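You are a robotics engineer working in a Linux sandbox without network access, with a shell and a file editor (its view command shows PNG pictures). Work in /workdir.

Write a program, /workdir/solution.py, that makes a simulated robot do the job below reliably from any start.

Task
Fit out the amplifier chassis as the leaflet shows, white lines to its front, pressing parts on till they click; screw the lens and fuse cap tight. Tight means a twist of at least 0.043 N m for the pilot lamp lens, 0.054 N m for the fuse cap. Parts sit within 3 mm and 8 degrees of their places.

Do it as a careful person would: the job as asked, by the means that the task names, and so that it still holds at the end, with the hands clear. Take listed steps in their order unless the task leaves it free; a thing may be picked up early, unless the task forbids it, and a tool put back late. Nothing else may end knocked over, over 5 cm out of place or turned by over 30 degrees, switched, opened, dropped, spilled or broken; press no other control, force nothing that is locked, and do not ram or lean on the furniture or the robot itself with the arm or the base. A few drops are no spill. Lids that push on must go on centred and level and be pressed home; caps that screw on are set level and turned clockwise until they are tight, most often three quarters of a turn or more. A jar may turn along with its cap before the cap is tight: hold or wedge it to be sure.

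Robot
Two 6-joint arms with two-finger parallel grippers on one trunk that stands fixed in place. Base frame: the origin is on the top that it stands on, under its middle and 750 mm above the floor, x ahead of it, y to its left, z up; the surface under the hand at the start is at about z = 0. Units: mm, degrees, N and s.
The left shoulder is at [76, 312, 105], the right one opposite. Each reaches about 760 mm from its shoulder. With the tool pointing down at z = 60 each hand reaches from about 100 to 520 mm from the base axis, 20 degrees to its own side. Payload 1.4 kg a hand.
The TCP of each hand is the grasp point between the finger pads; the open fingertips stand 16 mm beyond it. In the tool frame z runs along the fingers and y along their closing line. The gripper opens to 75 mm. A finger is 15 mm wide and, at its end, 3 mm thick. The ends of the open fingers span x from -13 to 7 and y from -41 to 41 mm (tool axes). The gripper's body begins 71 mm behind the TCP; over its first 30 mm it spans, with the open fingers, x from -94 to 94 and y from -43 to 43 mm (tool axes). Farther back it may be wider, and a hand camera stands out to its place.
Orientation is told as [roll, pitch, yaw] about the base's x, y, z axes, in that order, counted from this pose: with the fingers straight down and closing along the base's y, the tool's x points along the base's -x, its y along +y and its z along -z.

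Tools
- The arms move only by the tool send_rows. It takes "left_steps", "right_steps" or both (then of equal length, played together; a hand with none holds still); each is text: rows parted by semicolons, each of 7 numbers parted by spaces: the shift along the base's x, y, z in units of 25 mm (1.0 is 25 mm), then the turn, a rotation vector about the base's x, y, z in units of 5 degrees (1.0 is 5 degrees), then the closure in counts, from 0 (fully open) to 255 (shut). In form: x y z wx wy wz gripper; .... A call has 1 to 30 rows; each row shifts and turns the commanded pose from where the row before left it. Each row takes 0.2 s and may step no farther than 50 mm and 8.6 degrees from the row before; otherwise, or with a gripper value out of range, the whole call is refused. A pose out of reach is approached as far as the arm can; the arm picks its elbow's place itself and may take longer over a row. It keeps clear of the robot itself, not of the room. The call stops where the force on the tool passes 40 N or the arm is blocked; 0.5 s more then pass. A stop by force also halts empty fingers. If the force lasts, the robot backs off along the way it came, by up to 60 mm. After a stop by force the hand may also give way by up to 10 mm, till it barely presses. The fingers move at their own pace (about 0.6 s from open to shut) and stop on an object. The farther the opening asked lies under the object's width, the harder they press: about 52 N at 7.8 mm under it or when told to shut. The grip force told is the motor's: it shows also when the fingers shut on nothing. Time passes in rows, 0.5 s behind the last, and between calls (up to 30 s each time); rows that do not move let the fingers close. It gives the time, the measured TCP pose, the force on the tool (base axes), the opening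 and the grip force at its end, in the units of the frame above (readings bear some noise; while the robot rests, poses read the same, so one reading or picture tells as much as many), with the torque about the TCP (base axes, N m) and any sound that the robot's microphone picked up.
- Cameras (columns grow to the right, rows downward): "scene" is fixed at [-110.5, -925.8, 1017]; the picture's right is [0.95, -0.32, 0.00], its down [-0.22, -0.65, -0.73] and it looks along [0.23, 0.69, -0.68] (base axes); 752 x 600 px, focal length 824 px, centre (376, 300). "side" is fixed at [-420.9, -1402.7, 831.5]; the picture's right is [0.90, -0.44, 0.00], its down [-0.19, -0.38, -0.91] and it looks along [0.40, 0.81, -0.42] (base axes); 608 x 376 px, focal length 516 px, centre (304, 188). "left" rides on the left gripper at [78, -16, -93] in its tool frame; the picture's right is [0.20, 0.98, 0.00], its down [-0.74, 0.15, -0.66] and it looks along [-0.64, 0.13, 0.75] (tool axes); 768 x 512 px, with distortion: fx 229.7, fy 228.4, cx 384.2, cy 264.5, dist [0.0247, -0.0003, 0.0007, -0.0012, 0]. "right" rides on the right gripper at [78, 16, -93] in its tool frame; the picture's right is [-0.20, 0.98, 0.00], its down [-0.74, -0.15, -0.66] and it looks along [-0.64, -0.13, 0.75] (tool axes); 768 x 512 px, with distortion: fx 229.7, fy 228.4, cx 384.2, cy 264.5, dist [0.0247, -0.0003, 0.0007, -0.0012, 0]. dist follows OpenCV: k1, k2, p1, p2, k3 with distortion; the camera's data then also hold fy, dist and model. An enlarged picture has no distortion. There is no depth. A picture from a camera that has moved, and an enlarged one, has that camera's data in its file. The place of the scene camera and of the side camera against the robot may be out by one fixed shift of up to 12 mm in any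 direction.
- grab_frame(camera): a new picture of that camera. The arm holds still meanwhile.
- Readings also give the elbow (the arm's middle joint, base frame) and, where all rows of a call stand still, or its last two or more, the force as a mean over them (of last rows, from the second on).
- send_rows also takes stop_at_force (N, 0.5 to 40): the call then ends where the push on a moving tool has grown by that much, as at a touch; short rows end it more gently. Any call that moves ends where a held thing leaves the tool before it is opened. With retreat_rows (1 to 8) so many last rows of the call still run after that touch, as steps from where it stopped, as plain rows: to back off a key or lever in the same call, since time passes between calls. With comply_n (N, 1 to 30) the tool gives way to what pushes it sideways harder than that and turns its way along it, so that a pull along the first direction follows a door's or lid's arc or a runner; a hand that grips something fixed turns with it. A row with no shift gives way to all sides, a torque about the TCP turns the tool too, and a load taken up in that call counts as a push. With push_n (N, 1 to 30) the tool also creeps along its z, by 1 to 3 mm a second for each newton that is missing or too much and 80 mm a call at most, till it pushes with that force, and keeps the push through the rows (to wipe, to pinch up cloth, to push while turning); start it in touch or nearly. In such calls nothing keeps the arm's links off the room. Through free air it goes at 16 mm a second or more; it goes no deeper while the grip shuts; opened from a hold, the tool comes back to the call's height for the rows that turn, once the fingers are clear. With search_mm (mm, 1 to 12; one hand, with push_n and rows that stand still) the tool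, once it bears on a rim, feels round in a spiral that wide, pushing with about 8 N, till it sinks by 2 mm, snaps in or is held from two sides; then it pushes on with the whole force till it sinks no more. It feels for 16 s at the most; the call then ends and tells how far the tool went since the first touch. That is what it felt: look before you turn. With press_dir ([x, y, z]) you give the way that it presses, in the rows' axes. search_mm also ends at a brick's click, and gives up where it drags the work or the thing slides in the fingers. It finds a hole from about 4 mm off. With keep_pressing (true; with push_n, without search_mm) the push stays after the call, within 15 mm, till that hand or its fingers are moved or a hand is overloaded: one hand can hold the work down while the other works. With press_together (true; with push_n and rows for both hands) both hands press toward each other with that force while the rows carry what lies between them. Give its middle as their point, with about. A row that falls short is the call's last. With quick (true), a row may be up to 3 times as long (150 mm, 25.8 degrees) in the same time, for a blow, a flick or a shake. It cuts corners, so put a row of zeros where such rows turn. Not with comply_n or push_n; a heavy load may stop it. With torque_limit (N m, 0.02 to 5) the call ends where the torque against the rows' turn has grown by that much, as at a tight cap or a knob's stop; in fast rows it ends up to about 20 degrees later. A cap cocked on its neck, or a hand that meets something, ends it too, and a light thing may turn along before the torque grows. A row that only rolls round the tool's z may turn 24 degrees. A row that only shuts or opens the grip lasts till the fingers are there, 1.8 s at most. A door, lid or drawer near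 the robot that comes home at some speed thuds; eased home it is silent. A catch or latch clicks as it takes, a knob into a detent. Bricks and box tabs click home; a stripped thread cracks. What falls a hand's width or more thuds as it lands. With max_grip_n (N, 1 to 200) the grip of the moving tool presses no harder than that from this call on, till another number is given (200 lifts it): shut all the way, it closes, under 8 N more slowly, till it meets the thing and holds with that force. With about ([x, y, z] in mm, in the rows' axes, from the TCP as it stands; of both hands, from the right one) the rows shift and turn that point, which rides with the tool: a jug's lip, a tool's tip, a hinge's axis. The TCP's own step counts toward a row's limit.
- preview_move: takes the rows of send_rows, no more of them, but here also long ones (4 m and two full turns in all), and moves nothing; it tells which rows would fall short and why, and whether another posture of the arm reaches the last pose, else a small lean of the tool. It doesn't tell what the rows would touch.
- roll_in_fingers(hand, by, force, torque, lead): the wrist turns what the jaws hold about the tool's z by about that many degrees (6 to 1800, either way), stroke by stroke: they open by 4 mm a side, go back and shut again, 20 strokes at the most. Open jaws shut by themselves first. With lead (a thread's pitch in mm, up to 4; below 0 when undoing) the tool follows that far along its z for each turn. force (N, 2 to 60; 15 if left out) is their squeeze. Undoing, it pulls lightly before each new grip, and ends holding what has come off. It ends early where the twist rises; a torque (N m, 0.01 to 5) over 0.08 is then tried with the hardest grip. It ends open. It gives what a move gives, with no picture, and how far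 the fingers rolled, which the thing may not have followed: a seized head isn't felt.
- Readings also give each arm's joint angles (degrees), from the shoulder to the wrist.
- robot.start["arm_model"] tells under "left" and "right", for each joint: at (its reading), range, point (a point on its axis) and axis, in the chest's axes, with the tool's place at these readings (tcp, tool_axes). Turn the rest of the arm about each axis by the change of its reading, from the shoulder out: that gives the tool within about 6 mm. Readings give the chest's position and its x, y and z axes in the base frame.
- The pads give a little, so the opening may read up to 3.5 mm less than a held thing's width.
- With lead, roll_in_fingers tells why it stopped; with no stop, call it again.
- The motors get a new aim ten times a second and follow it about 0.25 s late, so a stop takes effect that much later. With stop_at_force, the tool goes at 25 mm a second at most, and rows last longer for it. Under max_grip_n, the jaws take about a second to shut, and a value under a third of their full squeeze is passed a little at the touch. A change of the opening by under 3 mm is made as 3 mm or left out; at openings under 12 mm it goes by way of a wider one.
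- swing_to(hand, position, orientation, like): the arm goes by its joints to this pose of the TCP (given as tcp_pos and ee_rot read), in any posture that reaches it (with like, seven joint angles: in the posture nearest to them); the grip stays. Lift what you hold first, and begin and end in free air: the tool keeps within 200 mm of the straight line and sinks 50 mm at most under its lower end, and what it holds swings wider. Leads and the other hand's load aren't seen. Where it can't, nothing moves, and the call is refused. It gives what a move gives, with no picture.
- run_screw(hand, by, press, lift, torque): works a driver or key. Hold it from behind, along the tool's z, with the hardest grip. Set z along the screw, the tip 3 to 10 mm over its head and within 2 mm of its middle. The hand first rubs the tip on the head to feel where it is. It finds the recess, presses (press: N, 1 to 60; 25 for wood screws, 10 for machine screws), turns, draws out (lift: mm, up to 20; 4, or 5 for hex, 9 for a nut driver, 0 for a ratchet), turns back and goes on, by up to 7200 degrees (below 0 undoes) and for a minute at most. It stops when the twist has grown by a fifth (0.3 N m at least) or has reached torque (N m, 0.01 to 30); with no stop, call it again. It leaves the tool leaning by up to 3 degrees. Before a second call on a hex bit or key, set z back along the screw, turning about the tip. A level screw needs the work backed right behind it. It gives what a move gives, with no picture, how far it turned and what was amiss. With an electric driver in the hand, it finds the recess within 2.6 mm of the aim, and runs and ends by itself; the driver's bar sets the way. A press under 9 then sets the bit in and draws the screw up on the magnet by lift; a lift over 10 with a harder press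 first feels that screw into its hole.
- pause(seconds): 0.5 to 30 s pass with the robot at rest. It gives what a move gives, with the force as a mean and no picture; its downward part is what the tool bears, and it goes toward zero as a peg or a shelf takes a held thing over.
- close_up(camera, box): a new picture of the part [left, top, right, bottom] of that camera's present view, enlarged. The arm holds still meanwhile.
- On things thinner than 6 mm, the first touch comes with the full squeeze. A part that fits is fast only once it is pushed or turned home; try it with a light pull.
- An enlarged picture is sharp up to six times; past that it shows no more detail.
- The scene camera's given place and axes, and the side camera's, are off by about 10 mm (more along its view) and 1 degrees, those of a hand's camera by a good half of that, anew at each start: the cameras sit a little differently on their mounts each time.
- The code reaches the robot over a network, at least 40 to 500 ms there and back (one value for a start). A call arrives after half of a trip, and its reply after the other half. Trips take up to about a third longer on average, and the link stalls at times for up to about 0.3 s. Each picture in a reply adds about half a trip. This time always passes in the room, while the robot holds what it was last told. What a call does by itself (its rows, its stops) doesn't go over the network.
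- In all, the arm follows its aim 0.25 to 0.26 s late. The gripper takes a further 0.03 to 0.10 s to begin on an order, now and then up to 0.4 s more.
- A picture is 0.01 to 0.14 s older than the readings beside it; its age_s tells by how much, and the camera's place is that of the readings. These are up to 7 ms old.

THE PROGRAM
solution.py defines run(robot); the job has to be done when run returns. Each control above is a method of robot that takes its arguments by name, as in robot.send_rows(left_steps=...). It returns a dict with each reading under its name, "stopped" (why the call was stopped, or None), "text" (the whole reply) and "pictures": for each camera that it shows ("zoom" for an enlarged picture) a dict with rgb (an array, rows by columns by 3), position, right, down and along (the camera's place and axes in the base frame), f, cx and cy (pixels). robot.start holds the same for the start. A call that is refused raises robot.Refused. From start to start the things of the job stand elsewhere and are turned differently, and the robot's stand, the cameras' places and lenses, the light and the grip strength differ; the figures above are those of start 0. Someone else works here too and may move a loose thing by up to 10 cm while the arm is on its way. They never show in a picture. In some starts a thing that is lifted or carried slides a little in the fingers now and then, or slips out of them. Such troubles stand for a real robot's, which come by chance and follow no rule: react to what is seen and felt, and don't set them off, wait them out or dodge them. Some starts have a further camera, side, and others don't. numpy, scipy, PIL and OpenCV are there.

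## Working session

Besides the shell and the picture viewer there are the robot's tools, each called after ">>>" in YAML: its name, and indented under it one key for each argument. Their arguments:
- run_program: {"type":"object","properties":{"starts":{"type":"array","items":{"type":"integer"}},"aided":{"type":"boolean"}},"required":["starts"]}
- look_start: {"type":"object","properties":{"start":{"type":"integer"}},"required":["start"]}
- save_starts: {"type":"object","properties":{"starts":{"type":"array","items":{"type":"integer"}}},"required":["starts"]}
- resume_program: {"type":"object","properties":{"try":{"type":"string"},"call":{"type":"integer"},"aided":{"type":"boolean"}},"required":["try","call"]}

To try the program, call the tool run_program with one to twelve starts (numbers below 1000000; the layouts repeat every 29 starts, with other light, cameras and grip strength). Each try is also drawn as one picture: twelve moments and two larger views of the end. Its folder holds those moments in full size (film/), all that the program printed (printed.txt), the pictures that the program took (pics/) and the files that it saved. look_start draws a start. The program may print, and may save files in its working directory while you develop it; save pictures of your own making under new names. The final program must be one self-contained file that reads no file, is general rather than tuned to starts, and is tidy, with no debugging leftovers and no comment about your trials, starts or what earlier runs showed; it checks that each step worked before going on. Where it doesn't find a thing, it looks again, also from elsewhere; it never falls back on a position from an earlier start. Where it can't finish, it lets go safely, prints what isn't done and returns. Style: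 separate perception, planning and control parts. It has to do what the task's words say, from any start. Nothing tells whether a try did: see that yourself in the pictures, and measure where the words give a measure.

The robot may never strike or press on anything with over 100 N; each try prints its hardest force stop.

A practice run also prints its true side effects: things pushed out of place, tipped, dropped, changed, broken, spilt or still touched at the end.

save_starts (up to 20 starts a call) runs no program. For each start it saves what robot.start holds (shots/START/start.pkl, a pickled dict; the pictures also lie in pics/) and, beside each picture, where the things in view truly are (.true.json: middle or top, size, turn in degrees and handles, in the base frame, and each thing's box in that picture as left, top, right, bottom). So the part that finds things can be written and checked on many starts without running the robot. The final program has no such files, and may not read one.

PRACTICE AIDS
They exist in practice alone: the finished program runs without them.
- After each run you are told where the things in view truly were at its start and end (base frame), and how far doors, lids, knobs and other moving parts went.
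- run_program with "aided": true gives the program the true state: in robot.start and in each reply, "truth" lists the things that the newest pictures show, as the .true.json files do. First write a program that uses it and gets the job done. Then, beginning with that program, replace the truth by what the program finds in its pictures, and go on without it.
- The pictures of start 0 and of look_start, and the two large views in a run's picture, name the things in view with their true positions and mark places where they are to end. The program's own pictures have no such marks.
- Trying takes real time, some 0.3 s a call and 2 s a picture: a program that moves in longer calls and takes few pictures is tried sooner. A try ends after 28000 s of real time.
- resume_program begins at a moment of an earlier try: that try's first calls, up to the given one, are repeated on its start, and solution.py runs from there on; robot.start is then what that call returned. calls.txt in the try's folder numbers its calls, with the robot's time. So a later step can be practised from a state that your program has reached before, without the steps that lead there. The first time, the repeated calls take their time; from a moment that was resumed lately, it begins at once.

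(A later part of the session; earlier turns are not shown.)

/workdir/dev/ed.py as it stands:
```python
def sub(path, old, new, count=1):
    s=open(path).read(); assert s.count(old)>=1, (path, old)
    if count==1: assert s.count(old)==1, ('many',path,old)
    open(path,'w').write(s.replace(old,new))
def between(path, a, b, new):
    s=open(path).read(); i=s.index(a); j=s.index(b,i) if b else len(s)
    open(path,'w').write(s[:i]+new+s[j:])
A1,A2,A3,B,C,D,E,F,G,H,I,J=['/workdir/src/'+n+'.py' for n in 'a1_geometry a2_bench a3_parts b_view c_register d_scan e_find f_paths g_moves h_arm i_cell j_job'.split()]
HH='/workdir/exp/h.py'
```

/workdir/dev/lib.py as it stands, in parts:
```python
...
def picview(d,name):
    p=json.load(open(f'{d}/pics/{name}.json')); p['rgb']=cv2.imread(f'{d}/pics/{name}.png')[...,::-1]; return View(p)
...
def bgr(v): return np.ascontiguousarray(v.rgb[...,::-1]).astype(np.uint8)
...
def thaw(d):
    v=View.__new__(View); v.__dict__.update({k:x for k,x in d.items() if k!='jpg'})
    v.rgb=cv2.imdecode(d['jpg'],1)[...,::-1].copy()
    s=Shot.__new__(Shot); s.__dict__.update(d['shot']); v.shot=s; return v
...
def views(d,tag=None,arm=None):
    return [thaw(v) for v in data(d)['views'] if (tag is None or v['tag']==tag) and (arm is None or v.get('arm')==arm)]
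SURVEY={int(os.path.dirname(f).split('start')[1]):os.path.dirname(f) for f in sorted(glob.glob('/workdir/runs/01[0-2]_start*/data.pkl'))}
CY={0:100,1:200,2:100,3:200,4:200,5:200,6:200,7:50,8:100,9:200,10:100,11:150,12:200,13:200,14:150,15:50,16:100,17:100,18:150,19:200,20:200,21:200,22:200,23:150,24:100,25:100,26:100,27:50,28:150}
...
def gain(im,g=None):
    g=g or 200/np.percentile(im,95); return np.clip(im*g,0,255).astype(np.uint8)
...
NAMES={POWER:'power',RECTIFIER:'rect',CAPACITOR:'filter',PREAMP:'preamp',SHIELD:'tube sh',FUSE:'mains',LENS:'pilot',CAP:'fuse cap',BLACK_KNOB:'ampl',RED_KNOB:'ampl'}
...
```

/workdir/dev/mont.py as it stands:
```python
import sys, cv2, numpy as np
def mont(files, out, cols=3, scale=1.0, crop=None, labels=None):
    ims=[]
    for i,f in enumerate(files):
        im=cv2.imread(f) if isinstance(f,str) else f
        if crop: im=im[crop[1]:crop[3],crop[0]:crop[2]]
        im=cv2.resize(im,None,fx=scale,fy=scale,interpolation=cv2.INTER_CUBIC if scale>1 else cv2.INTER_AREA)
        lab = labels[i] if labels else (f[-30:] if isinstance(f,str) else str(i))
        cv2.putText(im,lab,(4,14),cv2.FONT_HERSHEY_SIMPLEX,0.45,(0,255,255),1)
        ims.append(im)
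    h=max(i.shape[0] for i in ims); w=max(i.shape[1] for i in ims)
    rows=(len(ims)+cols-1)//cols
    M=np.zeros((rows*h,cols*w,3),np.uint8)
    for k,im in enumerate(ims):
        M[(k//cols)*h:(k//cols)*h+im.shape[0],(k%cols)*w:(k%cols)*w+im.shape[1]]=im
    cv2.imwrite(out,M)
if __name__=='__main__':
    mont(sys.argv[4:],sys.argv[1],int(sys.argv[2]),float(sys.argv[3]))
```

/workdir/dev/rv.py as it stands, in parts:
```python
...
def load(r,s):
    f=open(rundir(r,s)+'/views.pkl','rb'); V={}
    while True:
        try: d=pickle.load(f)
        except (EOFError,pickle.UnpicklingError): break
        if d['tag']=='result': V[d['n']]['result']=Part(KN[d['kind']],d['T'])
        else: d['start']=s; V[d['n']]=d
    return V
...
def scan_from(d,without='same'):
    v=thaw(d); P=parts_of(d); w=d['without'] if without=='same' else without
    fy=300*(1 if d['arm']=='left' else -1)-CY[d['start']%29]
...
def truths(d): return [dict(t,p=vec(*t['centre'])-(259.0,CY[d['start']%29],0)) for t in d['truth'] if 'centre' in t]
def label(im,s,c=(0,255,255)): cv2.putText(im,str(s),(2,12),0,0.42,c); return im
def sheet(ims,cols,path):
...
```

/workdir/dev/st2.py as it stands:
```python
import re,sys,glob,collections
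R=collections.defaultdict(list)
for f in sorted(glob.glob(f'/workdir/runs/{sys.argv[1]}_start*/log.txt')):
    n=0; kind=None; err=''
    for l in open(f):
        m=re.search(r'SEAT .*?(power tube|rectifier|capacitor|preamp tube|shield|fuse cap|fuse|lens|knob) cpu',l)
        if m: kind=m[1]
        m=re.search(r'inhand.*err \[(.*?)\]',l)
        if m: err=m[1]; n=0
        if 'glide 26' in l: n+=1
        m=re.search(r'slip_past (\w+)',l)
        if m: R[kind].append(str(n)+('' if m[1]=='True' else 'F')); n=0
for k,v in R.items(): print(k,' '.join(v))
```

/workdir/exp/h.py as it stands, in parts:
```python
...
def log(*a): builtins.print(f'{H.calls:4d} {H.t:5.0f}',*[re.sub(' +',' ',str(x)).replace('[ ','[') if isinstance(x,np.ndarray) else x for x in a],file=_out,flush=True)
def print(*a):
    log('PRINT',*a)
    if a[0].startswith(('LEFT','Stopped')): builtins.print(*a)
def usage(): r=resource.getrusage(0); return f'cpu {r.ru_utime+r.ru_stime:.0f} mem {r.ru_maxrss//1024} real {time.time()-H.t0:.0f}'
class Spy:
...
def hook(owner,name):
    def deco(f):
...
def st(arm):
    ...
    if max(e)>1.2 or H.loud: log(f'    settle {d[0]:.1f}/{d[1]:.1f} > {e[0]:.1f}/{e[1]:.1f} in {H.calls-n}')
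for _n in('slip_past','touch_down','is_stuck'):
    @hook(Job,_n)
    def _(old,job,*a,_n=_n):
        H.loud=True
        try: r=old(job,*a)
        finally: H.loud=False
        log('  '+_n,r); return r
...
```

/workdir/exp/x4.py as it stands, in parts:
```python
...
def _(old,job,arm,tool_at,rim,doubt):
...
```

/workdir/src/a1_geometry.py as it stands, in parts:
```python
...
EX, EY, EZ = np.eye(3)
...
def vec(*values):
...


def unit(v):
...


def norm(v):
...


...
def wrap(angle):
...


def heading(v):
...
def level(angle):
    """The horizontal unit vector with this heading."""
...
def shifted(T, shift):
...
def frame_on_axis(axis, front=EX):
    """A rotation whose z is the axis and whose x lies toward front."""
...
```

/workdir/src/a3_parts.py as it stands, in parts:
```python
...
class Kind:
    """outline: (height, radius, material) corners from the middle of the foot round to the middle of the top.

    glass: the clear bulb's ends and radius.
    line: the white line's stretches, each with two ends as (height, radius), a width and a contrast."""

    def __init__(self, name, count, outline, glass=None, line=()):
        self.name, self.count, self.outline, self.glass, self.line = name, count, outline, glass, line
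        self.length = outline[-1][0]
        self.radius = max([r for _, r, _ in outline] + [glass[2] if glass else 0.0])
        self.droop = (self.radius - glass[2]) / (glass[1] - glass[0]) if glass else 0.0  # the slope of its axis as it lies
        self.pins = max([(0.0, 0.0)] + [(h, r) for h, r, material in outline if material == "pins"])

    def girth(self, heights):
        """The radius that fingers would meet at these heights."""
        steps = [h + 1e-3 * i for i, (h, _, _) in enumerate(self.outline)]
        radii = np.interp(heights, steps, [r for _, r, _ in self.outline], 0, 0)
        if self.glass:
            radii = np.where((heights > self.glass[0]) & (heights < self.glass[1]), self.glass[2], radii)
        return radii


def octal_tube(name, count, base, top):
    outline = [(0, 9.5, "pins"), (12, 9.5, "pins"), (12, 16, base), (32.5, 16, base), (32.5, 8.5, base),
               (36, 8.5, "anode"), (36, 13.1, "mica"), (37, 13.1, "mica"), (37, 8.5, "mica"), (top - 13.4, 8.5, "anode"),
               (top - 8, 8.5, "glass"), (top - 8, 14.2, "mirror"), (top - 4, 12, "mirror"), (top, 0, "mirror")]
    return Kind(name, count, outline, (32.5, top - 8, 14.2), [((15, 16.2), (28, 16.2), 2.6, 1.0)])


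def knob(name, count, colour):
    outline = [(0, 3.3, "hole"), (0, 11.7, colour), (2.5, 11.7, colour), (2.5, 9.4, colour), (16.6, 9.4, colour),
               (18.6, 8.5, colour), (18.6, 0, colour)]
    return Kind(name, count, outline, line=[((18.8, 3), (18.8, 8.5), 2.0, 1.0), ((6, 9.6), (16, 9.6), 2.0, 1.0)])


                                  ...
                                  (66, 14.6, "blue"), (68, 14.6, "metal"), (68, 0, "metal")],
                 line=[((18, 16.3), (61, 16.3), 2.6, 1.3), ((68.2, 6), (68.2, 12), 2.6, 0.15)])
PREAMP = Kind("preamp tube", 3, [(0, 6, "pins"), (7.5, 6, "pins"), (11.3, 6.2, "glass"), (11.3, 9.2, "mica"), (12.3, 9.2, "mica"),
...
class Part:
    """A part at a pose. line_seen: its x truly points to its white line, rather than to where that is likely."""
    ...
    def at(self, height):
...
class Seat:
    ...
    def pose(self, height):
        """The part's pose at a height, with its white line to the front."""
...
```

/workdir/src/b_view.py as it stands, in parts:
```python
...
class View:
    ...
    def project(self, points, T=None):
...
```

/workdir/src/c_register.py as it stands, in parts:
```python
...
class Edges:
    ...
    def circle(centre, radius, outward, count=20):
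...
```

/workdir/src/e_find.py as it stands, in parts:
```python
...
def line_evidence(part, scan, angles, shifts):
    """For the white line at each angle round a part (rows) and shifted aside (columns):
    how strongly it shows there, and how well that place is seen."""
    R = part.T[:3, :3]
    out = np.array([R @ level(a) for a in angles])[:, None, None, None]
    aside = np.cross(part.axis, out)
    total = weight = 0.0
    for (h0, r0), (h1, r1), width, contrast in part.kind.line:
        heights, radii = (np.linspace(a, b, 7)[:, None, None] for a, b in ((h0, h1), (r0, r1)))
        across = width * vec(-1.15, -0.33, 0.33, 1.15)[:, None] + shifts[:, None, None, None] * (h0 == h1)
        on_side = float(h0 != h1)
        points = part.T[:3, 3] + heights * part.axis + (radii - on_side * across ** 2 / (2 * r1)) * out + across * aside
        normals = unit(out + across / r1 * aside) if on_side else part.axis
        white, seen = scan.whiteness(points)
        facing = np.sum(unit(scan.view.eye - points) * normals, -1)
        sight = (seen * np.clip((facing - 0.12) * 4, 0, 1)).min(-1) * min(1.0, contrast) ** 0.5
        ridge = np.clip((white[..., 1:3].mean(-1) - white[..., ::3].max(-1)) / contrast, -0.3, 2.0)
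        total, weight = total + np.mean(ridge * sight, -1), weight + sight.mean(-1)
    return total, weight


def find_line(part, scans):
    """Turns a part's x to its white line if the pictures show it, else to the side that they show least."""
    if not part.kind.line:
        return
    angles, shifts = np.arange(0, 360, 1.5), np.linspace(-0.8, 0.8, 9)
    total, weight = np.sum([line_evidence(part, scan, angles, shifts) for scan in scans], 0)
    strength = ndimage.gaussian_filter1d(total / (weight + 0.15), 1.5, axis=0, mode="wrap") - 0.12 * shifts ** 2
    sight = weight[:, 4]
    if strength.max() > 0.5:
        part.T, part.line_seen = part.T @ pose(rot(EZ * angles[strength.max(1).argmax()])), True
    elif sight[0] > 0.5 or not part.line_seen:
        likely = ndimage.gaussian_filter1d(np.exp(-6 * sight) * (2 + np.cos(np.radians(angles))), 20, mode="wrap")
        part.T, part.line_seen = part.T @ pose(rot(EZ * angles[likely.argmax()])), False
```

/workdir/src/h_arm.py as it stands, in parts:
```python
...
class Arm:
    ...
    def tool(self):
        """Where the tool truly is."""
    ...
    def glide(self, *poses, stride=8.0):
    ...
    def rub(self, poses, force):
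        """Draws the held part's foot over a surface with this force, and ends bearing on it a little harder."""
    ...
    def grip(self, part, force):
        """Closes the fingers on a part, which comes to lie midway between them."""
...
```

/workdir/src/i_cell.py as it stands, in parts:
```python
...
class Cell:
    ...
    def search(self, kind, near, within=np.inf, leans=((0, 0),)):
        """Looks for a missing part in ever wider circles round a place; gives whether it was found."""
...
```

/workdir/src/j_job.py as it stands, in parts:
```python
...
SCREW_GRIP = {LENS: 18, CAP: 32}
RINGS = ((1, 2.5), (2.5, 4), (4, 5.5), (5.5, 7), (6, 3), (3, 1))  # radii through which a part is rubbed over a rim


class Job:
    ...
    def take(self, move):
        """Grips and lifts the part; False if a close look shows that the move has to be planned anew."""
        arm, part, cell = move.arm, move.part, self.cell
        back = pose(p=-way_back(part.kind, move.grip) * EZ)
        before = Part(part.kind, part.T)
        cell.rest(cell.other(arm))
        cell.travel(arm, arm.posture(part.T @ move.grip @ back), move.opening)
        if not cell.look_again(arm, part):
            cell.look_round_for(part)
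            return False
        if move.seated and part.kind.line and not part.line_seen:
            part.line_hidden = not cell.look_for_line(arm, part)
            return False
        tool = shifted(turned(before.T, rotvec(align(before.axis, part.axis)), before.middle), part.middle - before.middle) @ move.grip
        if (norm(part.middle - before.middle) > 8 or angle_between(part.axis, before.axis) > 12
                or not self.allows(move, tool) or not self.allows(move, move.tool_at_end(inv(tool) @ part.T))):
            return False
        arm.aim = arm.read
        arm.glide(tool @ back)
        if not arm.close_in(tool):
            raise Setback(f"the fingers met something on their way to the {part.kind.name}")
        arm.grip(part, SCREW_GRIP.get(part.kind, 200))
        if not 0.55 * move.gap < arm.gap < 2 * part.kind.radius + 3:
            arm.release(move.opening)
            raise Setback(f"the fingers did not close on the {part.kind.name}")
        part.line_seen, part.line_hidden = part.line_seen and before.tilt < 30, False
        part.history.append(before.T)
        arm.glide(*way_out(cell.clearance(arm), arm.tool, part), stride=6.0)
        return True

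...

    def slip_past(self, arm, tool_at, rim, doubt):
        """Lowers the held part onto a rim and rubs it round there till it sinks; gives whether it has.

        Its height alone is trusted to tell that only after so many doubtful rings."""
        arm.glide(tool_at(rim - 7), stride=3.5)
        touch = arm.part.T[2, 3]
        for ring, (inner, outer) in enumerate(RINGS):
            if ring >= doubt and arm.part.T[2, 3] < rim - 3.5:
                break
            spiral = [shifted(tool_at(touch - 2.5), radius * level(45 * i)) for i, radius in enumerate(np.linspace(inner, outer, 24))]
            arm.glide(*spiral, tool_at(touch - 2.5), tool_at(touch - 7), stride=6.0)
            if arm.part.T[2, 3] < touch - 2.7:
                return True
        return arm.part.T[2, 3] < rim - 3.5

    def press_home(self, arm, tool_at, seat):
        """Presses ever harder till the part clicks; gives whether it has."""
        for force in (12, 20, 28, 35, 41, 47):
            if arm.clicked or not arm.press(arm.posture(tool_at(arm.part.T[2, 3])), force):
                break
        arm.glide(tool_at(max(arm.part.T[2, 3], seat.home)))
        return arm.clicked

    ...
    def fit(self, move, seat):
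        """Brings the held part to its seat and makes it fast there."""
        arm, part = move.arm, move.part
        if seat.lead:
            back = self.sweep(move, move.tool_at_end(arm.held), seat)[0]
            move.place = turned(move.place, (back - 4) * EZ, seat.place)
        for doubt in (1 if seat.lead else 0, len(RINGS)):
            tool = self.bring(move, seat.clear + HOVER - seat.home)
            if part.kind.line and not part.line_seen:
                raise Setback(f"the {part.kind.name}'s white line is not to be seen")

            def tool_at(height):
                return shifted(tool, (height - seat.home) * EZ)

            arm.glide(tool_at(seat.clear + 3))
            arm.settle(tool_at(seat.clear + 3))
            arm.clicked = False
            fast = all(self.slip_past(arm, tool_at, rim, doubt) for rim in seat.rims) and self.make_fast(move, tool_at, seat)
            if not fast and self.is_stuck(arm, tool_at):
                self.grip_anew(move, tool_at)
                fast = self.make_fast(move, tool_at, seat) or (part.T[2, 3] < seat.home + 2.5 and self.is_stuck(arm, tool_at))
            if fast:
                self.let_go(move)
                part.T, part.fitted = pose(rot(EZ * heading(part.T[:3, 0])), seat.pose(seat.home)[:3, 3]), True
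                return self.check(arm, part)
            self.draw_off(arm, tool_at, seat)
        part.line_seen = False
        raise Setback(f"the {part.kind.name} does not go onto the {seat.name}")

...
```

```bash
cd /workdir; cat > dev/t64.py <<'EOF'
exec(open('/workdir/dev/rv.py').read())
V=load(27,157); ims=[]
for n in (25,26,27,30):
    d=V[n]; sc=scan_from(d); p=d['result']; v=sc.view; x,y=map(int,v.project(p.middle)); im=np.ascontiguousarray(v.rgb[...,::-1])
    t=[t for t in truths(d) if t['name'].startswith('filter')][0]; o=level(t['yaw']-90); o=unit(o-p.axis*(o@p.axis))
    for h in (18,30,45,61): cv2.circle(im,tuple(int(u) for u in v.project(p.at(h)+16.3*o)),2,(0,255,0),-1)
    q=Part(p.kind,pose(frame_on_axis(p.axis,o),p.T[:3,3])); tot,w=line_evidence(q,sc,np.arange(-6,7,3.),np.zeros(1)); print(n,tot.T,w.T)
    ims.append(label(im,n))
sheet(ims,2,'/workdir/v/t60.png')
EOF
timeout 550 python dev/t64.py
```

```text
25 [[0.   0.96 1.2  1.09 0.59]] [[1.09 1.02 0.94 0.86 0.78]]
26 [[-0.31  0.33  0.85  0.54 -0.28]] [[1.35 1.3  1.22 1.12 1.01]]
27 [[-0.28  0.56  0.83  0.36 -0.3 ]] [[1.34 1.28 1.21 1.1  0.99]]
30 [[0.48 1.29 1.66 1.48 0.15]] [[1.37 1.34 1.29 1.22 1.11]]
```

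View /workdir/v/t60.png

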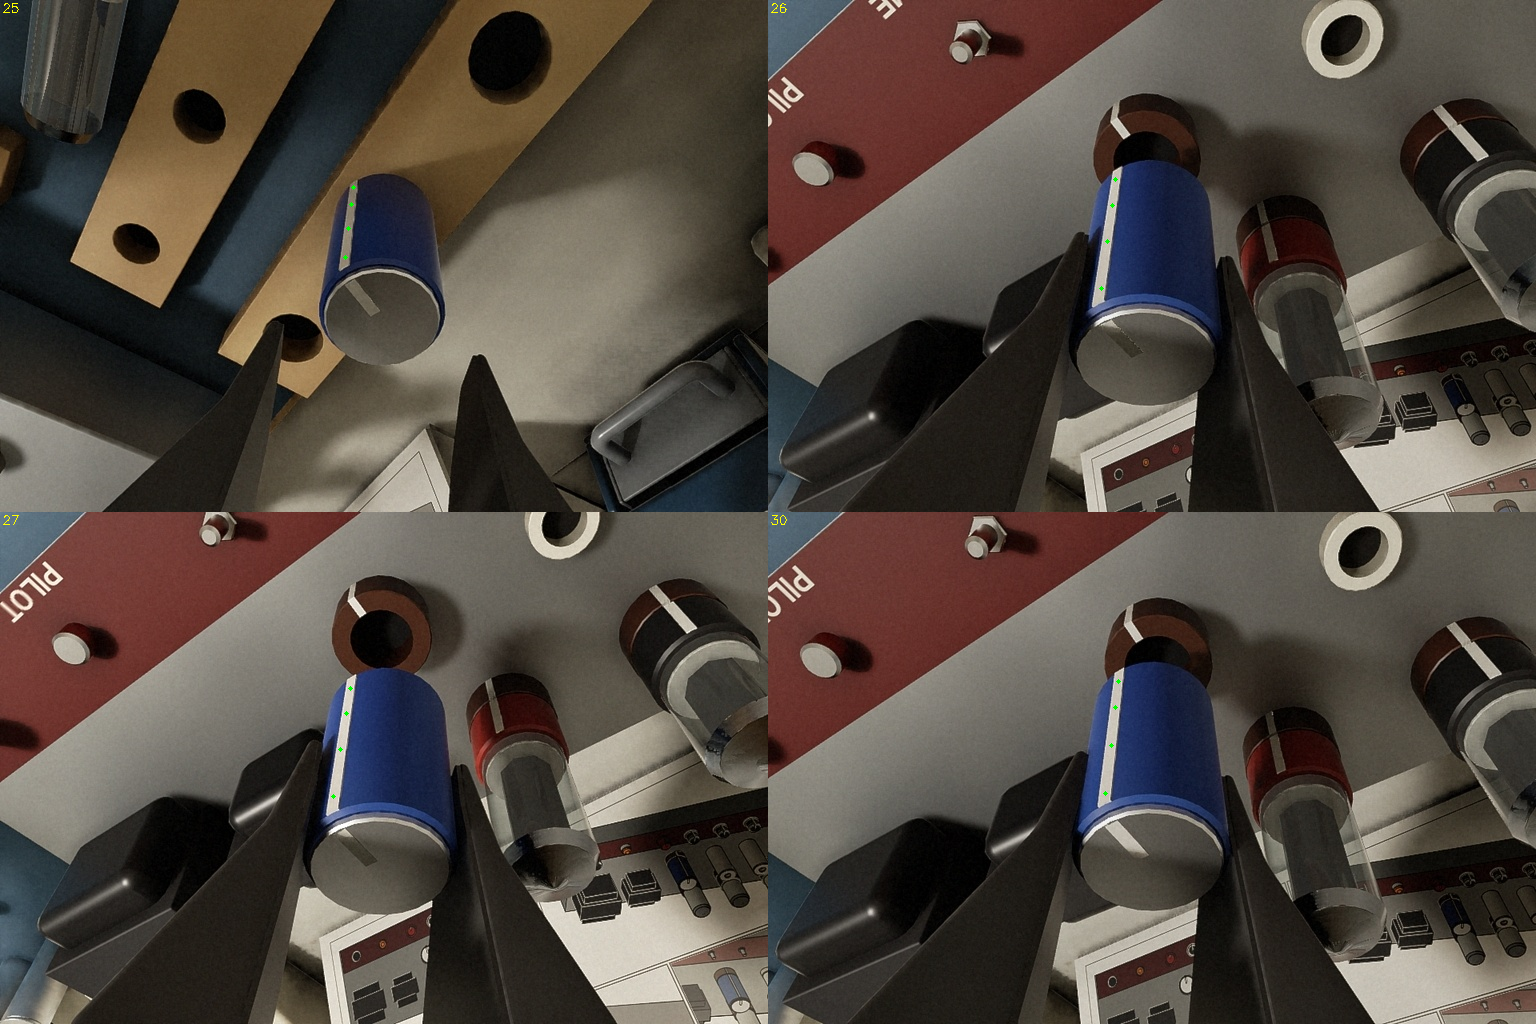

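```bash
cd /workdir; cat > /tmp/e1.py <<'EOF'
exec(open('/workdir/dev/ed.py').read())
sub(A3,"line: the white line's stretches, each with two ends as (height, radius), a width and a contrast.","line: the white line's stretches, each with two ends as (height, radius), how far from its middle\n    it is white and where it no longer is, and its contrast.")
sub(A3,"[((15, 16.2), (28, 16.2), 2.6, 1.0)]","[((15, 16.2), (28, 16.2), 0.85, 3.0, 1.0)]")
sub(A3,"line=[((18.8, 3), (18.8, 8.5), 2.0, 1.0), ((6, 9.6), (16, 9.6), 2.0, 1.0)]","line=[((19, 1), (19, 7.8), 0.62, 1.6, 0.7)]")
sub(A3,"line=[((18, 16.3), (61, 16.3), 2.6, 1.3), ((68.2, 6), (68.2, 12), 2.6, 0.15)]","line=[((18, 16.3), (61, 16.3), 0.85, 3.0, 1.3), ((68.2, 4), (68.2, 12), 0.85, 3.0, 0.15)]")
sub(E,"for (h0, r0), (h1, r1), width, contrast in part.kind.line:","for (h0, r0), (h1, r1), inner, outer, contrast in part.kind.line:")
sub(E,"width * vec(-1.15, -0.33, 0.33, 1.15)[:, None]","vec(-outer, -inner, inner, outer)[:, None]")
sub(E,"ridge = np.clip((white[..., 1:3].mean(-1) - white[..., ::3].max(-1)) / contrast, -0.3, 2.0)","ridge = 2 * np.tanh(np.maximum((white[..., 1:3].mean(-1) - white[..., ::3].max(-1)) / contrast, -0.3) / 2)")
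sub(E,"np.linspace(-0.8, 0.8, 9)","np.linspace(-2.2, 2.2, 23)")
sub(E,"- 0.12 * shifts ** 2\n    sight = weight[:, 4]\n    if strength.max() > 0.5:","- 0.025 * shifts ** 2\n    sight = weight[:, len(shifts) // 2]\n    if strength.max() > 0.36:")

sub(J,"RINGS = ((1, 2.5), (2.5, 4), (4, 5.5), (5.5, 7), (6, 3), (3, 1))  # radii through which a part is rubbed over a rim\n",
'''# How a part is rubbed over a rim, try after try: the strokes' heading, half their length, half their spread, the force.
RUBS = ((0, 7.5, 2.8, 1.5), (90, 7.5, 3.6, 1.5), (45, 9, 4.2, 0.7), (135, 9, 4.2, 2.5), (0, 9, 5.5, 1.0))


def zigzag(angle, stroke, spread):
    return [stroke * (abs((i + 2) % 8 - 4) / 2 - 1) * level(angle) + spread * (i / 13 - 1) * level(angle + 90) for i in range(27)]
''')
between(J,"    def slip_past(","    def press_home(",'''    def is_caught(self, arm, tool_at):
        """Whether something round the held part keeps it from going to and fro."""
        middle, way, ends = tool_at(arm.part.T[2, 3] + 1.2), level(heading(arm.tool[:3, 0])), []
        for side in (7, -7):
            arm.glide(shifted(middle, side * way), stride=5.0)
            ends.append(arm.part.T[:3, 3] @ way)
        arm.glide(middle, shifted(middle, -5 * EZ), stride=5.0)
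        return ends[0] - ends[1] < 6.5

    def slip_past(self, arm, tool_at, seat, rim, wary):
        """Lowers the held part onto a rim and rubs it to and fro there till it sinks; gives whether it has.

        If wary, its height alone is not trusted to tell that it has sunk at once."""
        part = arm.part
        arm.glide(tool_at(rim - 7), stride=3.5)
        touch, facing = part.T[2, 3], heading(arm.tool[:3, 0])
        sunk = (touch < rim - 4.8 and not wary) or (touch < rim - 1.8 and self.is_caught(arm, tool_at))
        for angle, stroke, spread, force in RUBS:
            if not sunk:
                arm.rub([shifted(tool_at(touch), shift) for shift in zigzag(facing + angle, stroke, spread) + [0 * EX]], force)
                sunk = part.T[2, 3] < touch - 2.7
        return (sunk or self.is_caught(arm, tool_at)) and norm((part.T[:3, 3] - seat.place)[:2]) < part.kind.radius + 2

''')
sub(J,"for doubt in (1 if seat.lead else 0, len(RINGS)):","for wary in (seat.lead > 0, True):")
sub(J,"self.slip_past(arm, tool_at, rim, doubt)","self.slip_past(arm, tool_at, seat, rim, wary)")
sub(J,'''        arm.grip(part, SCREW_GRIP.get(part.kind, 200))

    def fit(''','''        arm.grip(part, SCREW_GRIP.get(part.kind, 200))

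    def fit(''')
sub(HH,"for _n in('slip_past','touch_down','is_stuck'):","@hook(Arm,'rub')\ndef _(old,arm,poses,force): old(arm,poses,force); log('    rub',force,st(arm))\nfor _n in('slip_past','touch_down','is_stuck','is_caught'):")
sub(HH,"        H.loud=True\n        try: r=old(job,*a)\n        finally: H.loud=False","        loud,H.loud=H.loud,True\n        try: r=old(job,*a)\n        finally: H.loud=loud")
sub('/workdir/dev/st2.py',"'glide 26' in l","' rub ' in l")
EOF
python /tmp/e1.py; sed -i 's/^import re,sys/import re,sys/' dev/st2.py; cat > dev/t65.py <<'EOF'
exec(open('/workdir/dev/rv.py').read())
R={}
for f in sorted(glob.glob('/workdir/runs/02[4-9]_start*/log.txt')):
    r,s=map(int,re.search(r'runs/(\d+)_start(\d+)',f).groups()); txt=open(f).read()
    if r in(25,26,28): continue
    V=load(r,s)
    for m in re.finditer(r'(again|inhand|onseat|inplace) #(\d+)(.*?)(power tub|rectifier|capacitor|black kno|red knob)',txt):
        d=V[int(m[2])]
        if 'result' not in d or 'False' in m[3]: continue
        p=d['result']; ts=[t for t in truths(d) if t['name'].startswith(NAMES[p.kind]) and norm(t['p']-p.middle)<8 and t['tilt']<20]
        if not ts: continue
        p.line_seen=False; find_line(p,[scan_from(d)]); R.setdefault(p.kind.name,[]).append((wrap(heading(p.T[:3,0])-ts[0]['yaw']+90),p.line_seen,s,int(m[2])))
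for k,o in R.items():
    o=np.array(o); ok=o[:,1]>0; print(k,len(o),'seen',ok.sum(),'rms %.1f'%np.sqrt(np.mean(o[ok,0]**2)),o[ok&(np.abs(o[:,0])>4)])
EOF
timeout 550 python dev/t65.py
```

```text
power tube 122 seen 78 rms 1.2 [[  7.28   1.   152.    22.  ]]
red knob 20 seen 19 rms 1.5 []
black knob 24 seen 24 rms 1.4 []
rectifier 62 seen 36 rms 1.2 []
capacitor 73 seen 65 rms 1.3 [[  5.04   1.   159.    31.  ]]
```

```bash
cd /workdir; cat dev/p5.py; cat src/f_paths.py; ls shots | head -40; ls shots/1 shots/1/pics
```

```text
import sys
ARGS=sys.argv[1:]; sys.argv=['x']
exec(open('/workdir/dev/p1.py').read().split("if __name__")[0])
ground=Ground(); random=np.random.default_rng(0)
for s in [int(a) for a in ARGS[0].split(',')]:
  for flip in (0,1):
    arms,parts=setup_truth(s,flip); n=0; T0=time.time()
    for seat in seats_in_order()[:int(ARGS[1])]:
        for step in range(5):
            options=[p for p in parts if p.kind is seat.kind and not p.fitted]
            if not options: print(s,seat.name,'no part'); break
            def pl(spare=12): return [Planner({a:Room(floors()+fixtures()+furniture()+[so for o in parts if o is not p for so in o.solids()]+a.stand()+arms[1-i].solids()) for i,a in enumerate(arms)},ground,p,seat,0.0,random,spare) for p in options]
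            m=next_move(pl()); how=''
            for spare in (12,8):
                if m is None: m=next_move([x.reach_in() for x in pl(spare)]); how=f'reach{spare}'
            if m is None: print('  ',s,flip,seat.kind.name,'NO MOVE',[(p.middle.round().tolist(),round(heading(p.axis))) for p in options]); parts.remove(options[0]); break
            p=m.part; n+=1
            if how or m.gap<1.4*p.kind.radius: print('  ',s,flip,seat.kind.name,how,p.middle.round(),round(heading(p.axis)),f'gap {m.gap:.0f} cost {m.cost:.0f} lean {angle_between(m.grip[:3,2],-EZ):.0f}')
            p.T=m.place
            if m.seated: p.fitted=True; break
        else: print('  ',s,flip,seat.name,'LOOP')
    print(s,'moves',n,f'cpu {time.time()-T0:.0f}',flush=True)


# ======================================================================================
# Planning: the arm's shape, clear paths and places to look from
# ======================================================================================

OPEN = 75.0


def finger_edge(z):
    """The x of a finger's sloping edge; its straight edge is at x = 7 and its tip at z = 16."""
    return np.interp(z, (-50, -40, -20, 0, 8, 16), (-95, -68, -44, -24, -13, -8))


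@functools.lru_cache(maxsize=None)
def hand_balls(gap, side):
    """Balls (x, y, z, radius in the tool frame) that fill the fingers, the gripper and its camera."""
    balls = []
    for z in (15.5, 10, 4, -3, -11, -20, -30, -41, -53):
        r = np.interp(z, (-55, -30, -10, 0, 7, 16), (22, 13, 8, 5.5, 4.4, 3)) / 2
        far = finger_edge(z)
        for x in np.linspace(7 - r, far + r, 1 + math.ceil((7 - far - 2 * r) / max(5, 1.6 * r))):
            balls += [(x, s * (gap / 2 + r), z, r) for s in (1, -1)]
    wide = max(45, gap / 2 + 25) - 12
    balls += [(x, y, -77, 12.5) for x in np.linspace(-83, -5, 5) for y in np.linspace(-wide, wide, 6)]
    balls += [(-44, 0, z, 31) for z in (-105, -130, -155, -178)]
    balls += [(-15 + 93 * t, -16 * side * t, -118, 10) for t in np.linspace(0, 1, 7)]
    return np.array(balls + [(88, -16 * side, -103, 20)], float)


@functools.lru_cache(maxsize=None)
def hand_groups(gap, closed_gap, side):
    """The hand's balls, its closed fingertips and the wrist in groups of neighbours.

    The balls are made the larger the farther they are from the fingertips."""
    closed = hand_balls(closed_gap, side)
    balls = np.concatenate([hand_balls(gap, side), closed[closed[:, 2] > 0], [(-44, 0, -225, 42)]])
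    balls[:, 3] += 0.03 * np.maximum(np.hypot(balls[:, 0], balls[:, 2] - 8) - 15, 0)
    groups = [balls]
    while len(groups) < 16:
        group = groups.pop(int(np.argmax([np.ptp(g[:, :3], axis=0).max() * len(g) ** 0.5 for g in groups])))
        along = group[:, np.ptp(group[:, :3], axis=0).argmax()]
        groups += [group[along <= along.mean()], group[along > along.mean()]]
    return np.array([np.resize(group, (max(map(len, groups)), 4)) for group in groups])


class Clearance:
    """How far an arm, with its fingers at a gap and a load (balls in the tool frame), keeps from a room."""

    LEVERS = np.radians(vec(430, 430, 380, 260, 190, 110))

    def __init__(self, model, room, gap, load=None):
        self.model, self.room = model, room
        self.balls = hand_balls(round(gap), model.kinematics.sign_of_side)
        if load is not None:
            self.balls = np.concatenate([self.balls, load])

    def of_hand(self, T):
        return float((self.room.distances(apply(T, self.balls[:, :3])).min(1) - self.balls[:, 3]).min())

    def of_arm(self, q):
        (shoulder, elbow, wrist, root), T = self.model.chain(q)
        links = np.concatenate([np.linspace(elbow, wrist, 7), [(wrist + root) / 2]])
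        clear = self.room.distances(np.concatenate([apply(T, self.balls[:, :3]), links])).min(1)
        clear -= np.concatenate([self.balls[:, 3], np.full(len(links), 38.0)])
        return float(min(clear.min(), 3.5 * self.model.kinematics.folding_margin(q), (root - shoulder) @ level(q[0]) - 45))

    def travel(self, a, b):
        """About the farthest that any point of the hand goes between two postures."""
        return norm((b - a) * self.LEVERS)


def plan_path(clearance, start, goal, margin=16.0):
    """Postures from start to goal, clear of the room between each and the next; None if none are found.

    Close to either end the path may come as near to things as that end does."""
    ends = [(q, min(clearance.of_arm(q) - 1.0, margin)) for q in (start, goal)]

    def spare(q):
        wanted = min([margin] + [clear + 0.2 * clearance.travel(q, end) for end, clear in ends])
        return clearance.of_arm(q) - wanted

    def reach(a, b):
        """How much of the way from a to b is free."""
        length, done = clearance.travel(a, b), 0.0
        room = spare(a)
        while done < length:
            ahead = min(length, done + max(7.0, 0.8 * room))
            room = spare(a + (b - a) * ahead / length)
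            if room < 0:
                return done / length
            done = ahead
        return 1.0

    if reach(start, goal) == 1.0:
        return [start, goal]
    random = np.random.default_rng(0)
    kinematics = clearance.model.kinematics
    low = np.maximum(np.minimum(start, goal) - (25, 35, 45, 50, 30, 50), kinematics.low + 5)
    high = np.minimum(np.maximum(start, goal) + (25, 12, 20, 20, 30, 50), kinematics.high - 5)
    trees = [[[start]], [[goal]]]
    ceiling = max(kinematics.forward(start)[2, 3], kinematics.forward(goal)[2, 3], 140.0) + 40
    for attempt in range(500):
        target, tips = min(random.uniform(low, high, (8, 6)), key=lambda q: max(kinematics.forward(q)[2, 3], ceiling + attempt / 2)), []
        for tree in trees[::1 if attempt % 2 else -1]:
            branch = min(tree, key=lambda path: clearance.travel(path[-1], target))
            share = reach(branch[-1], target)
            if share == 0:
                break
            target = branch[-1] + (target - branch[-1]) * (share if share == 1 else 0.85 * share)
            tree.append(branch + [target])
            tips.append(share)
        if len(tips) == 2 and tips[1] == 1.0:
            return shorten(trees[0][-1] + trees[1][-1][-2::-1], clearance, reach, random)
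    return None


def shorten(path, clearance, reach, random):
    """Drops corners of a path and draws the others in, as far as it stays clear."""
    for attempt in range(12):
        i = 1
        while i < len(path) - 1:
            before, corner, after = path[i - 1:i + 2]
            if attempt % 4 == 0 and reach(before, after) == 1.0:
                del path[i]
                continue
            middle = before + (after - before) * random.uniform(0.2, 0.8)
            drawn = corner + (middle - corner) * random.uniform(0.0, 0.7, 6)
            if reach(before, drawn) == 1.0 and reach(drawn, after) == 1.0:
                path[i] = drawn
            i += 1
    return path


def way_clear(clearance, q):
    """Where the tool gets farthest from things by a short straight move, without first coming nearer to them."""
    model, kinematics = clearance.model, clearance.model.kinematics
    tool, start = model.tool(q), clearance.of_arm(q)
    best, merit = tool, min(start, 18.0)
    for main in (-tool[:3, 2], EZ):
        for way in [main] + [unit(main + aside * level(a)) for aside in (0.35, 1.0, 4.0) for a in range(0, 360, 45)]:
            for far in range(5, 76, 5):
                T = shifted(tool, far * way)
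                posture = model.joints(T)
                if kinematics.margin(posture) < min(kinematics.margin(q), 1.0) or clearance.of_arm(posture) < min(start, 4.0) - 1.2:
                    break
                worth = min(clearance.of_arm(posture), 18.0) - far / 40 - 2 * norm(way - main)
                best, merit = max((best, merit), (T, worth), key=lambda option: option[1])
    return best


def way_out(clearance, tool, part, rise=25.0):
    """The tool's poses that lift a part it has just gripped, drawing it out sideways first if that is clearer."""
    if part.tilt < 60:
        return [shifted(tool, rise * part.axis)]

    def squeeze(aside):
        steps = [aside * share for share in (0.3, 0.6, 1)] + [aside + rise * share * EZ for share in (0.2, 0.5, 1)]
        return sum(max(0.0, 1.5 - clearance.of_hand(shifted(tool, step))) for step in steps) + norm(aside) / 20

    aside = min([0 * EZ] + [far * level(a) + 0.5 * EZ for far in (5, 12, 25, 38, 50) for a in range(0, 360, 30)], key=squeeze)
    return [shifted(tool, aside), shifted(tool, aside + rise * EZ)]


def tool_turns(tilts, yaw_step):
    """Orientations of the tool: pointing down or leaning by these angles, at every heading."""
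    leans = [rot(level(a) * tilt) for tilt in tilts for a in range(0, 360, 45 if tilt else 360)]
    return np.array([lean @ rot(EZ * yaw) @ TOOL_DOWN for lean in leans for yaw in range(0, 360, yaw_step)])


LOOKING_TURNS = tool_turns((0, 10, 20, 30, 42), 15)


def viewpoint(clearance, now, eye, target, margin=22.0, heading_wanted=None):
    """A clear posture, close to the present one, with the camera at eye and the target well in its picture."""
    model = clearance.model
    lens = vec(CAMERA_AT[0], -16 * model.kinematics.sign_of_side, CAMERA_AT[2])
    way = unit(target - eye) @ LOOKING_TURNS
    down = np.degrees(np.arctan2(-way[:, 0], way[:, 2]))
    across = np.degrees(np.arcsin(way[:, 1]))
    off_centre = np.hypot((down - 14) / 9, across / 22)
    poses = np.array([pose(R, eye - R @ lens) for R in LOOKING_TURNS[off_centre < 1]]).reshape(-1, 4, 4)
    postures = model.rough_joints(poses)
    cost = np.linalg.norm((postures - now) * clearance.LEVERS, axis=1) + 110 * off_centre[off_centre < 1]
    if heading_wanted is not None:
        cost += 8 * np.abs(wrap(np.degrees(np.arctan2(-poses[:, 1, 0], -poses[:, 0, 0])) - heading_wanted))
    reached = model.kinematics.margin(postures) > 5
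    return next((q for q in postures[reached][np.argsort(cost[reached])][:40] if clearance.of_arm(q) > margin), None)
0
1
10
11
12
13
14
15
16
17
18
19
2
20
21
22
23
24
25
26
27
28
3
4
5
6
7
8
9
shots/1:
pics
start.pkl

shots/1/pics:
000_left.json
000_left.png
000_left.true.json
000_right.json
000_right.png
000_right.true.json
000_scene.json
000_scene.png
000_scene.true.json
000_side.json
000_side.png
000_side.true.json
```

```bash
cd /workdir; cat dev/p1.py | head -60; (timeout 560 python dev/p5.py 0,1,5,6,9,13 7 > /tmp/p5a.txt 2>&1 &) ; timeout 560 python dev/p5.py 15,16,17,22,23,26 7 > /tmp/p5b.txt 2>&1; sleep 5; cat /tmp/p5a.txt /tmp/p5b.txt
```

```text
exec(open('/workdir/dev/lib.py').read())
F={}
for n in 'ab': F.update(pickle.load(open(f'/workdir/dev/found{n}.pkl','rb')))
KN={k.name:k for k in KINDS}
class A:
    def __init__(s,name,st,x):
        s.name=name; s.kinematics=Kinematics(st['arm_model'][name],st['chest position']); s.model=ArmModel(s.kinematics,vec(260,120,0)); s.model.x=x
        s.foot=s.model.on_bench(s.kinematics.base*(1,1,0)); s.q=vec(50*s.kinematics.sign_of_side,-28,108,80,0,0)
    solids=Arm.solids; stand=Arm.stand_solids
def setup(s):
    st=pickle.load(open(f'/workdir/shots/{s}/start.pkl','rb')); D=data(SURVEY[s])
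    arms=[A(n,st,D['x'][n]) for n in('left','right')]
    parts=[]
    for n in('left','right'):
        for name,T,sc,l in F[s,n]:
            p=Part(KN[name],T,sc); p.line_seen=l; parts.append(p)
    parts.append(Part(FUSE,pose(p=FUSE_STAND*(1,1,0)+9*EZ)))
    if s==23:
        parts.append(placed(POWER,vec(165,441,15.5),level(115))); parts.append(placed(PREAMP,vec(67,253,37),unit(vec(-0.3,0.1,0.9))))
    return arms,parts
def setup_truth(s,flip=0):
    st=pickle.load(open(f'/workdir/shots/{s}/start.pkl','rb')); x=np.zeros(25); x[14]=120-CY[s]
    arms=[A(n,st,x.copy()) for n in('left','right')]; parts=[]; rnd=np.random.default_rng(s)
    kinds={v:k for k,v in NAMES.items() if 'knob' not in k.name}
    for t in truth(s):
        k=next((k for n,k in kinds.items() if t['name'].startswith(n)),None)
        if k is None or any(norm(p.middle-t['p'])<9 for p in parts): continue
        if t['tilt']<50: parts.append(placed(k,t['p'],EZ,level(t['yaw']-90))); parts[-1].line_seen=True
        else: parts.append(placed(k,t['p'],level(t['yaw']+90+180*((flip+rnd.integers(2))%2)),-EZ))
    for k in (BLACK_KNOB,)*3+(RED_KNOB,)*2+(CAP,LENS,FUSE):
        while sum(p.kind is k for p in parts)<k.count:
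            p=Part(k,pose(rot(EZ*rnd.uniform(0,360)),FUSE_STAND*(1,1,0)+9*EZ if k is FUSE else (rnd.uniform(-105,75),rnd.uniform(-440,-230),9))); p.line_seen=True
            if k is FUSE or all(overlap(p,o)<-12 for o in parts): parts.append(p)
    return arms,parts
if __name__=='__main__':
  ground=Ground(); random=np.random.default_rng(0)
  for s in [int(a) for a in sys.argv[1].split(',')]:
    arms,parts=setup(s); print('=== layout',s,CY[s]); n=0; T0=time.time()
    for seat in leaflet():
        for step in range(5):
            t0=time.time(); options=[p for p in parts if p.kind is seat.kind and not p.fitted]
            if not options: print(seat.name,'no part'); break
            pl=[]
            for p in options:
                base=floors()+fixtures()+furniture()+[so for o in parts if o is not p for so in o.solids()]
                rooms={a:Room(base+a.stand()+arms[1-i].solids()) for i,a in enumerate(arms)}
                pl.append(Planner(rooms,ground,p,seat,0.0,random))
            if not any(x.can_be_taken() for x in pl):
                for x in pl: x.reach_in()
                print('   reach in')
            for how in('to_seat','upright','laid_down'):
                m=cheapest(getattr(x,how)() for x in pl)
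                if np.isfinite(m.cost): break
            if not np.isfinite(m.cost): print('  ',seat.name,seat.kind.name,'NO MOVE',[(p.middle.round().tolist(),round(p.tilt),x.can_be_taken(),[len(f[0]) for f in x.fits.values()]) for p,x in zip(options,pl)],f'{time.time()-t0:.1f}s'); break
            p=m.part; tool=p.T@m.grip; t2=m.place@m.grip; n+=1
            print(f"   {seat.kind.name[:8]:8s} {how:9s} {m.arm.name[0]} c{m.cost:.1f} from {p.middle.round()} t{p.tilt:.0f} lean {angle_between(m.grip[:3,2],-EZ):.0f} h{m.grip[2,3]:.0f} tool {angle_between(tool[:3,2],-EZ):.0f}->{angle_between(t2[:3,2],-EZ):.0f} to {m.place[:3,3].round()} {time.time()-t0:.1f}s")
            p.T=m.place
            if m.seated: p.fitted=True; break
    print('moves',n,f'cpu {time.time()-T0:.0f}')
   0 0 power tube reach12 [158. 486.  16.] 105 gap 28 cost 53 lean 101
0 moves 16 cpu 22
   0 1 power tube reach12 [158. 486.  16.] -75 gap 32 cost 56 lean 79
0 moves 17 cpu 25
   1 0 capacitor reach12 [ 18. 528.  16.] 3 gap 32 cost 64 lean 92
1 moves 15 cpu 31
   1 1 capacitor NO MOVE [([18.0, 528.0, 16.0], -177)]
1 moves 10 cpu 19
   5 0 rectifier reach12 [161. 485.  15.] 105 gap 28 cost 58 lean 101
5 moves 18 cpu 37
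   5 1 rectifier reach12 [161. 485.  15.] -75 gap 28 cost 59 lean 88
5 moves 18 cpu 27
   6 0 power tube reach12 [154. 453.  15.] 108 gap 28 cost 55 lean 92
6 moves 11 cpu 12
6 moves 13 cpu 12
   9 0 preamp tube reach12 [122. 219.  10.] 51 gap 20 cost 51 lean 92
9 moves 18 cpu 34
   9 1 preamp tube reach12 [122. 219.  10.] -129 gap 20 cost 50 lean 89
9 moves 15 cpu 21
   15 0 preamp tube NO MOVE [([37.0, 314.0, 19.0], 91)]
15 moves 14 cpu 30
   15 1 preamp tube NO MOVE [([37.0, 314.0, 19.0], -89)]
15 moves 13 cpu 25
   16 0 preamp tube NO MOVE [([87.0, 519.0, 10.0], -177)]
16 moves 10 cpu 13
   16 1 preamp tube NO MOVE [([87.0, 519.0, 10.0], 3)]
16 moves 11 cpu 15
   17 0 power tube reach12 [-12. 527.  15.] -168 gap 28 cost 36 lean 46
17 moves 13 cpu 15
   17 1 power tube reach12 [-12. 527.  15.] 12 gap 32 cost 60 lean 119
17 moves 15 cpu 23
22 moves 13 cpu 12
   22 1 power tube reach12 [120. 401.  15.] 98 gap 32 cost 70 lean 123
22 moves 16 cpu 27
   23 0 power tube reach12 [165. 441.  15.] -65 gap 19 cost 65 lean 92
23 moves 14 cpu 17
   23 1 power tube reach12 [165. 441.  15.] 115 gap 28 cost 62 lean 87
23 moves 16 cpu 20
   26 0 preamp tube reach8 [ 41. 393.  19.] 92 gap 20 cost 59 lean 90
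26 moves 15 cpu 21
   26 1 preamp tube reach8 [ 41. 393.  19.] -88 gap 20 cost 59 lean 90
26 moves 15 cpu 21
```

```bash
cd /workdir; cat > dev/t66.py <<'EOF'
exec(open('/workdir/dev/lib.py').read())
H={1:(18,528,16),15:(37,314,19),16:(87,519,10),17:(-12,527,15),23:(165,441,15),26:(41,393,19),6:(154,453,15),0:(158,486,16),22:(120,401,15)}
ims=[]
for s,p in H.items():
    p=vec(*p); best=None
    cands=[]
    if s in SURVEY: cands=[v for v in views(SURVEY[s],'zoom','left')]
    for f in glob.glob('/workdir/runs/02[3-7]_start*/views.pkl'):
        st=int(f.split('start')[1].split('/')[0])
        if st%29==s and not cands:
            fh=open(f,'rb')
            for i in range(9):
                try: d=pickle.load(fh)
                except Exception: break
                if d['tag']=='scan' and d['arm']=='left': cands.append(thaw(d))
    if cands:
        v=min(cands,key=lambda v:norm((v.project(p)-v.centre)/(1.5,1))); R=190
    else:
        v=picview(f'/workdir/shots/{s}','000_left'); p=p+(259,CY[s],0); R=110
    x,y=v.project(p); im=cv2.getRectSubPix(bgr(v),(2*R,2*R),(float(x),float(y)))
    im=gain(cv2.resize(im,(480,480))); cv2.putText(im,str(s),(4,20),0,0.7,(0,255,255),2); ims.append(im)
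cv2.imwrite('/workdir/v/t66.png',np.vstack([np.hstack(ims[i:i+3]) for i in (0,3,6)]))
EOF
timeout 300 python dev/t66.py
```

```text
(no output)
```

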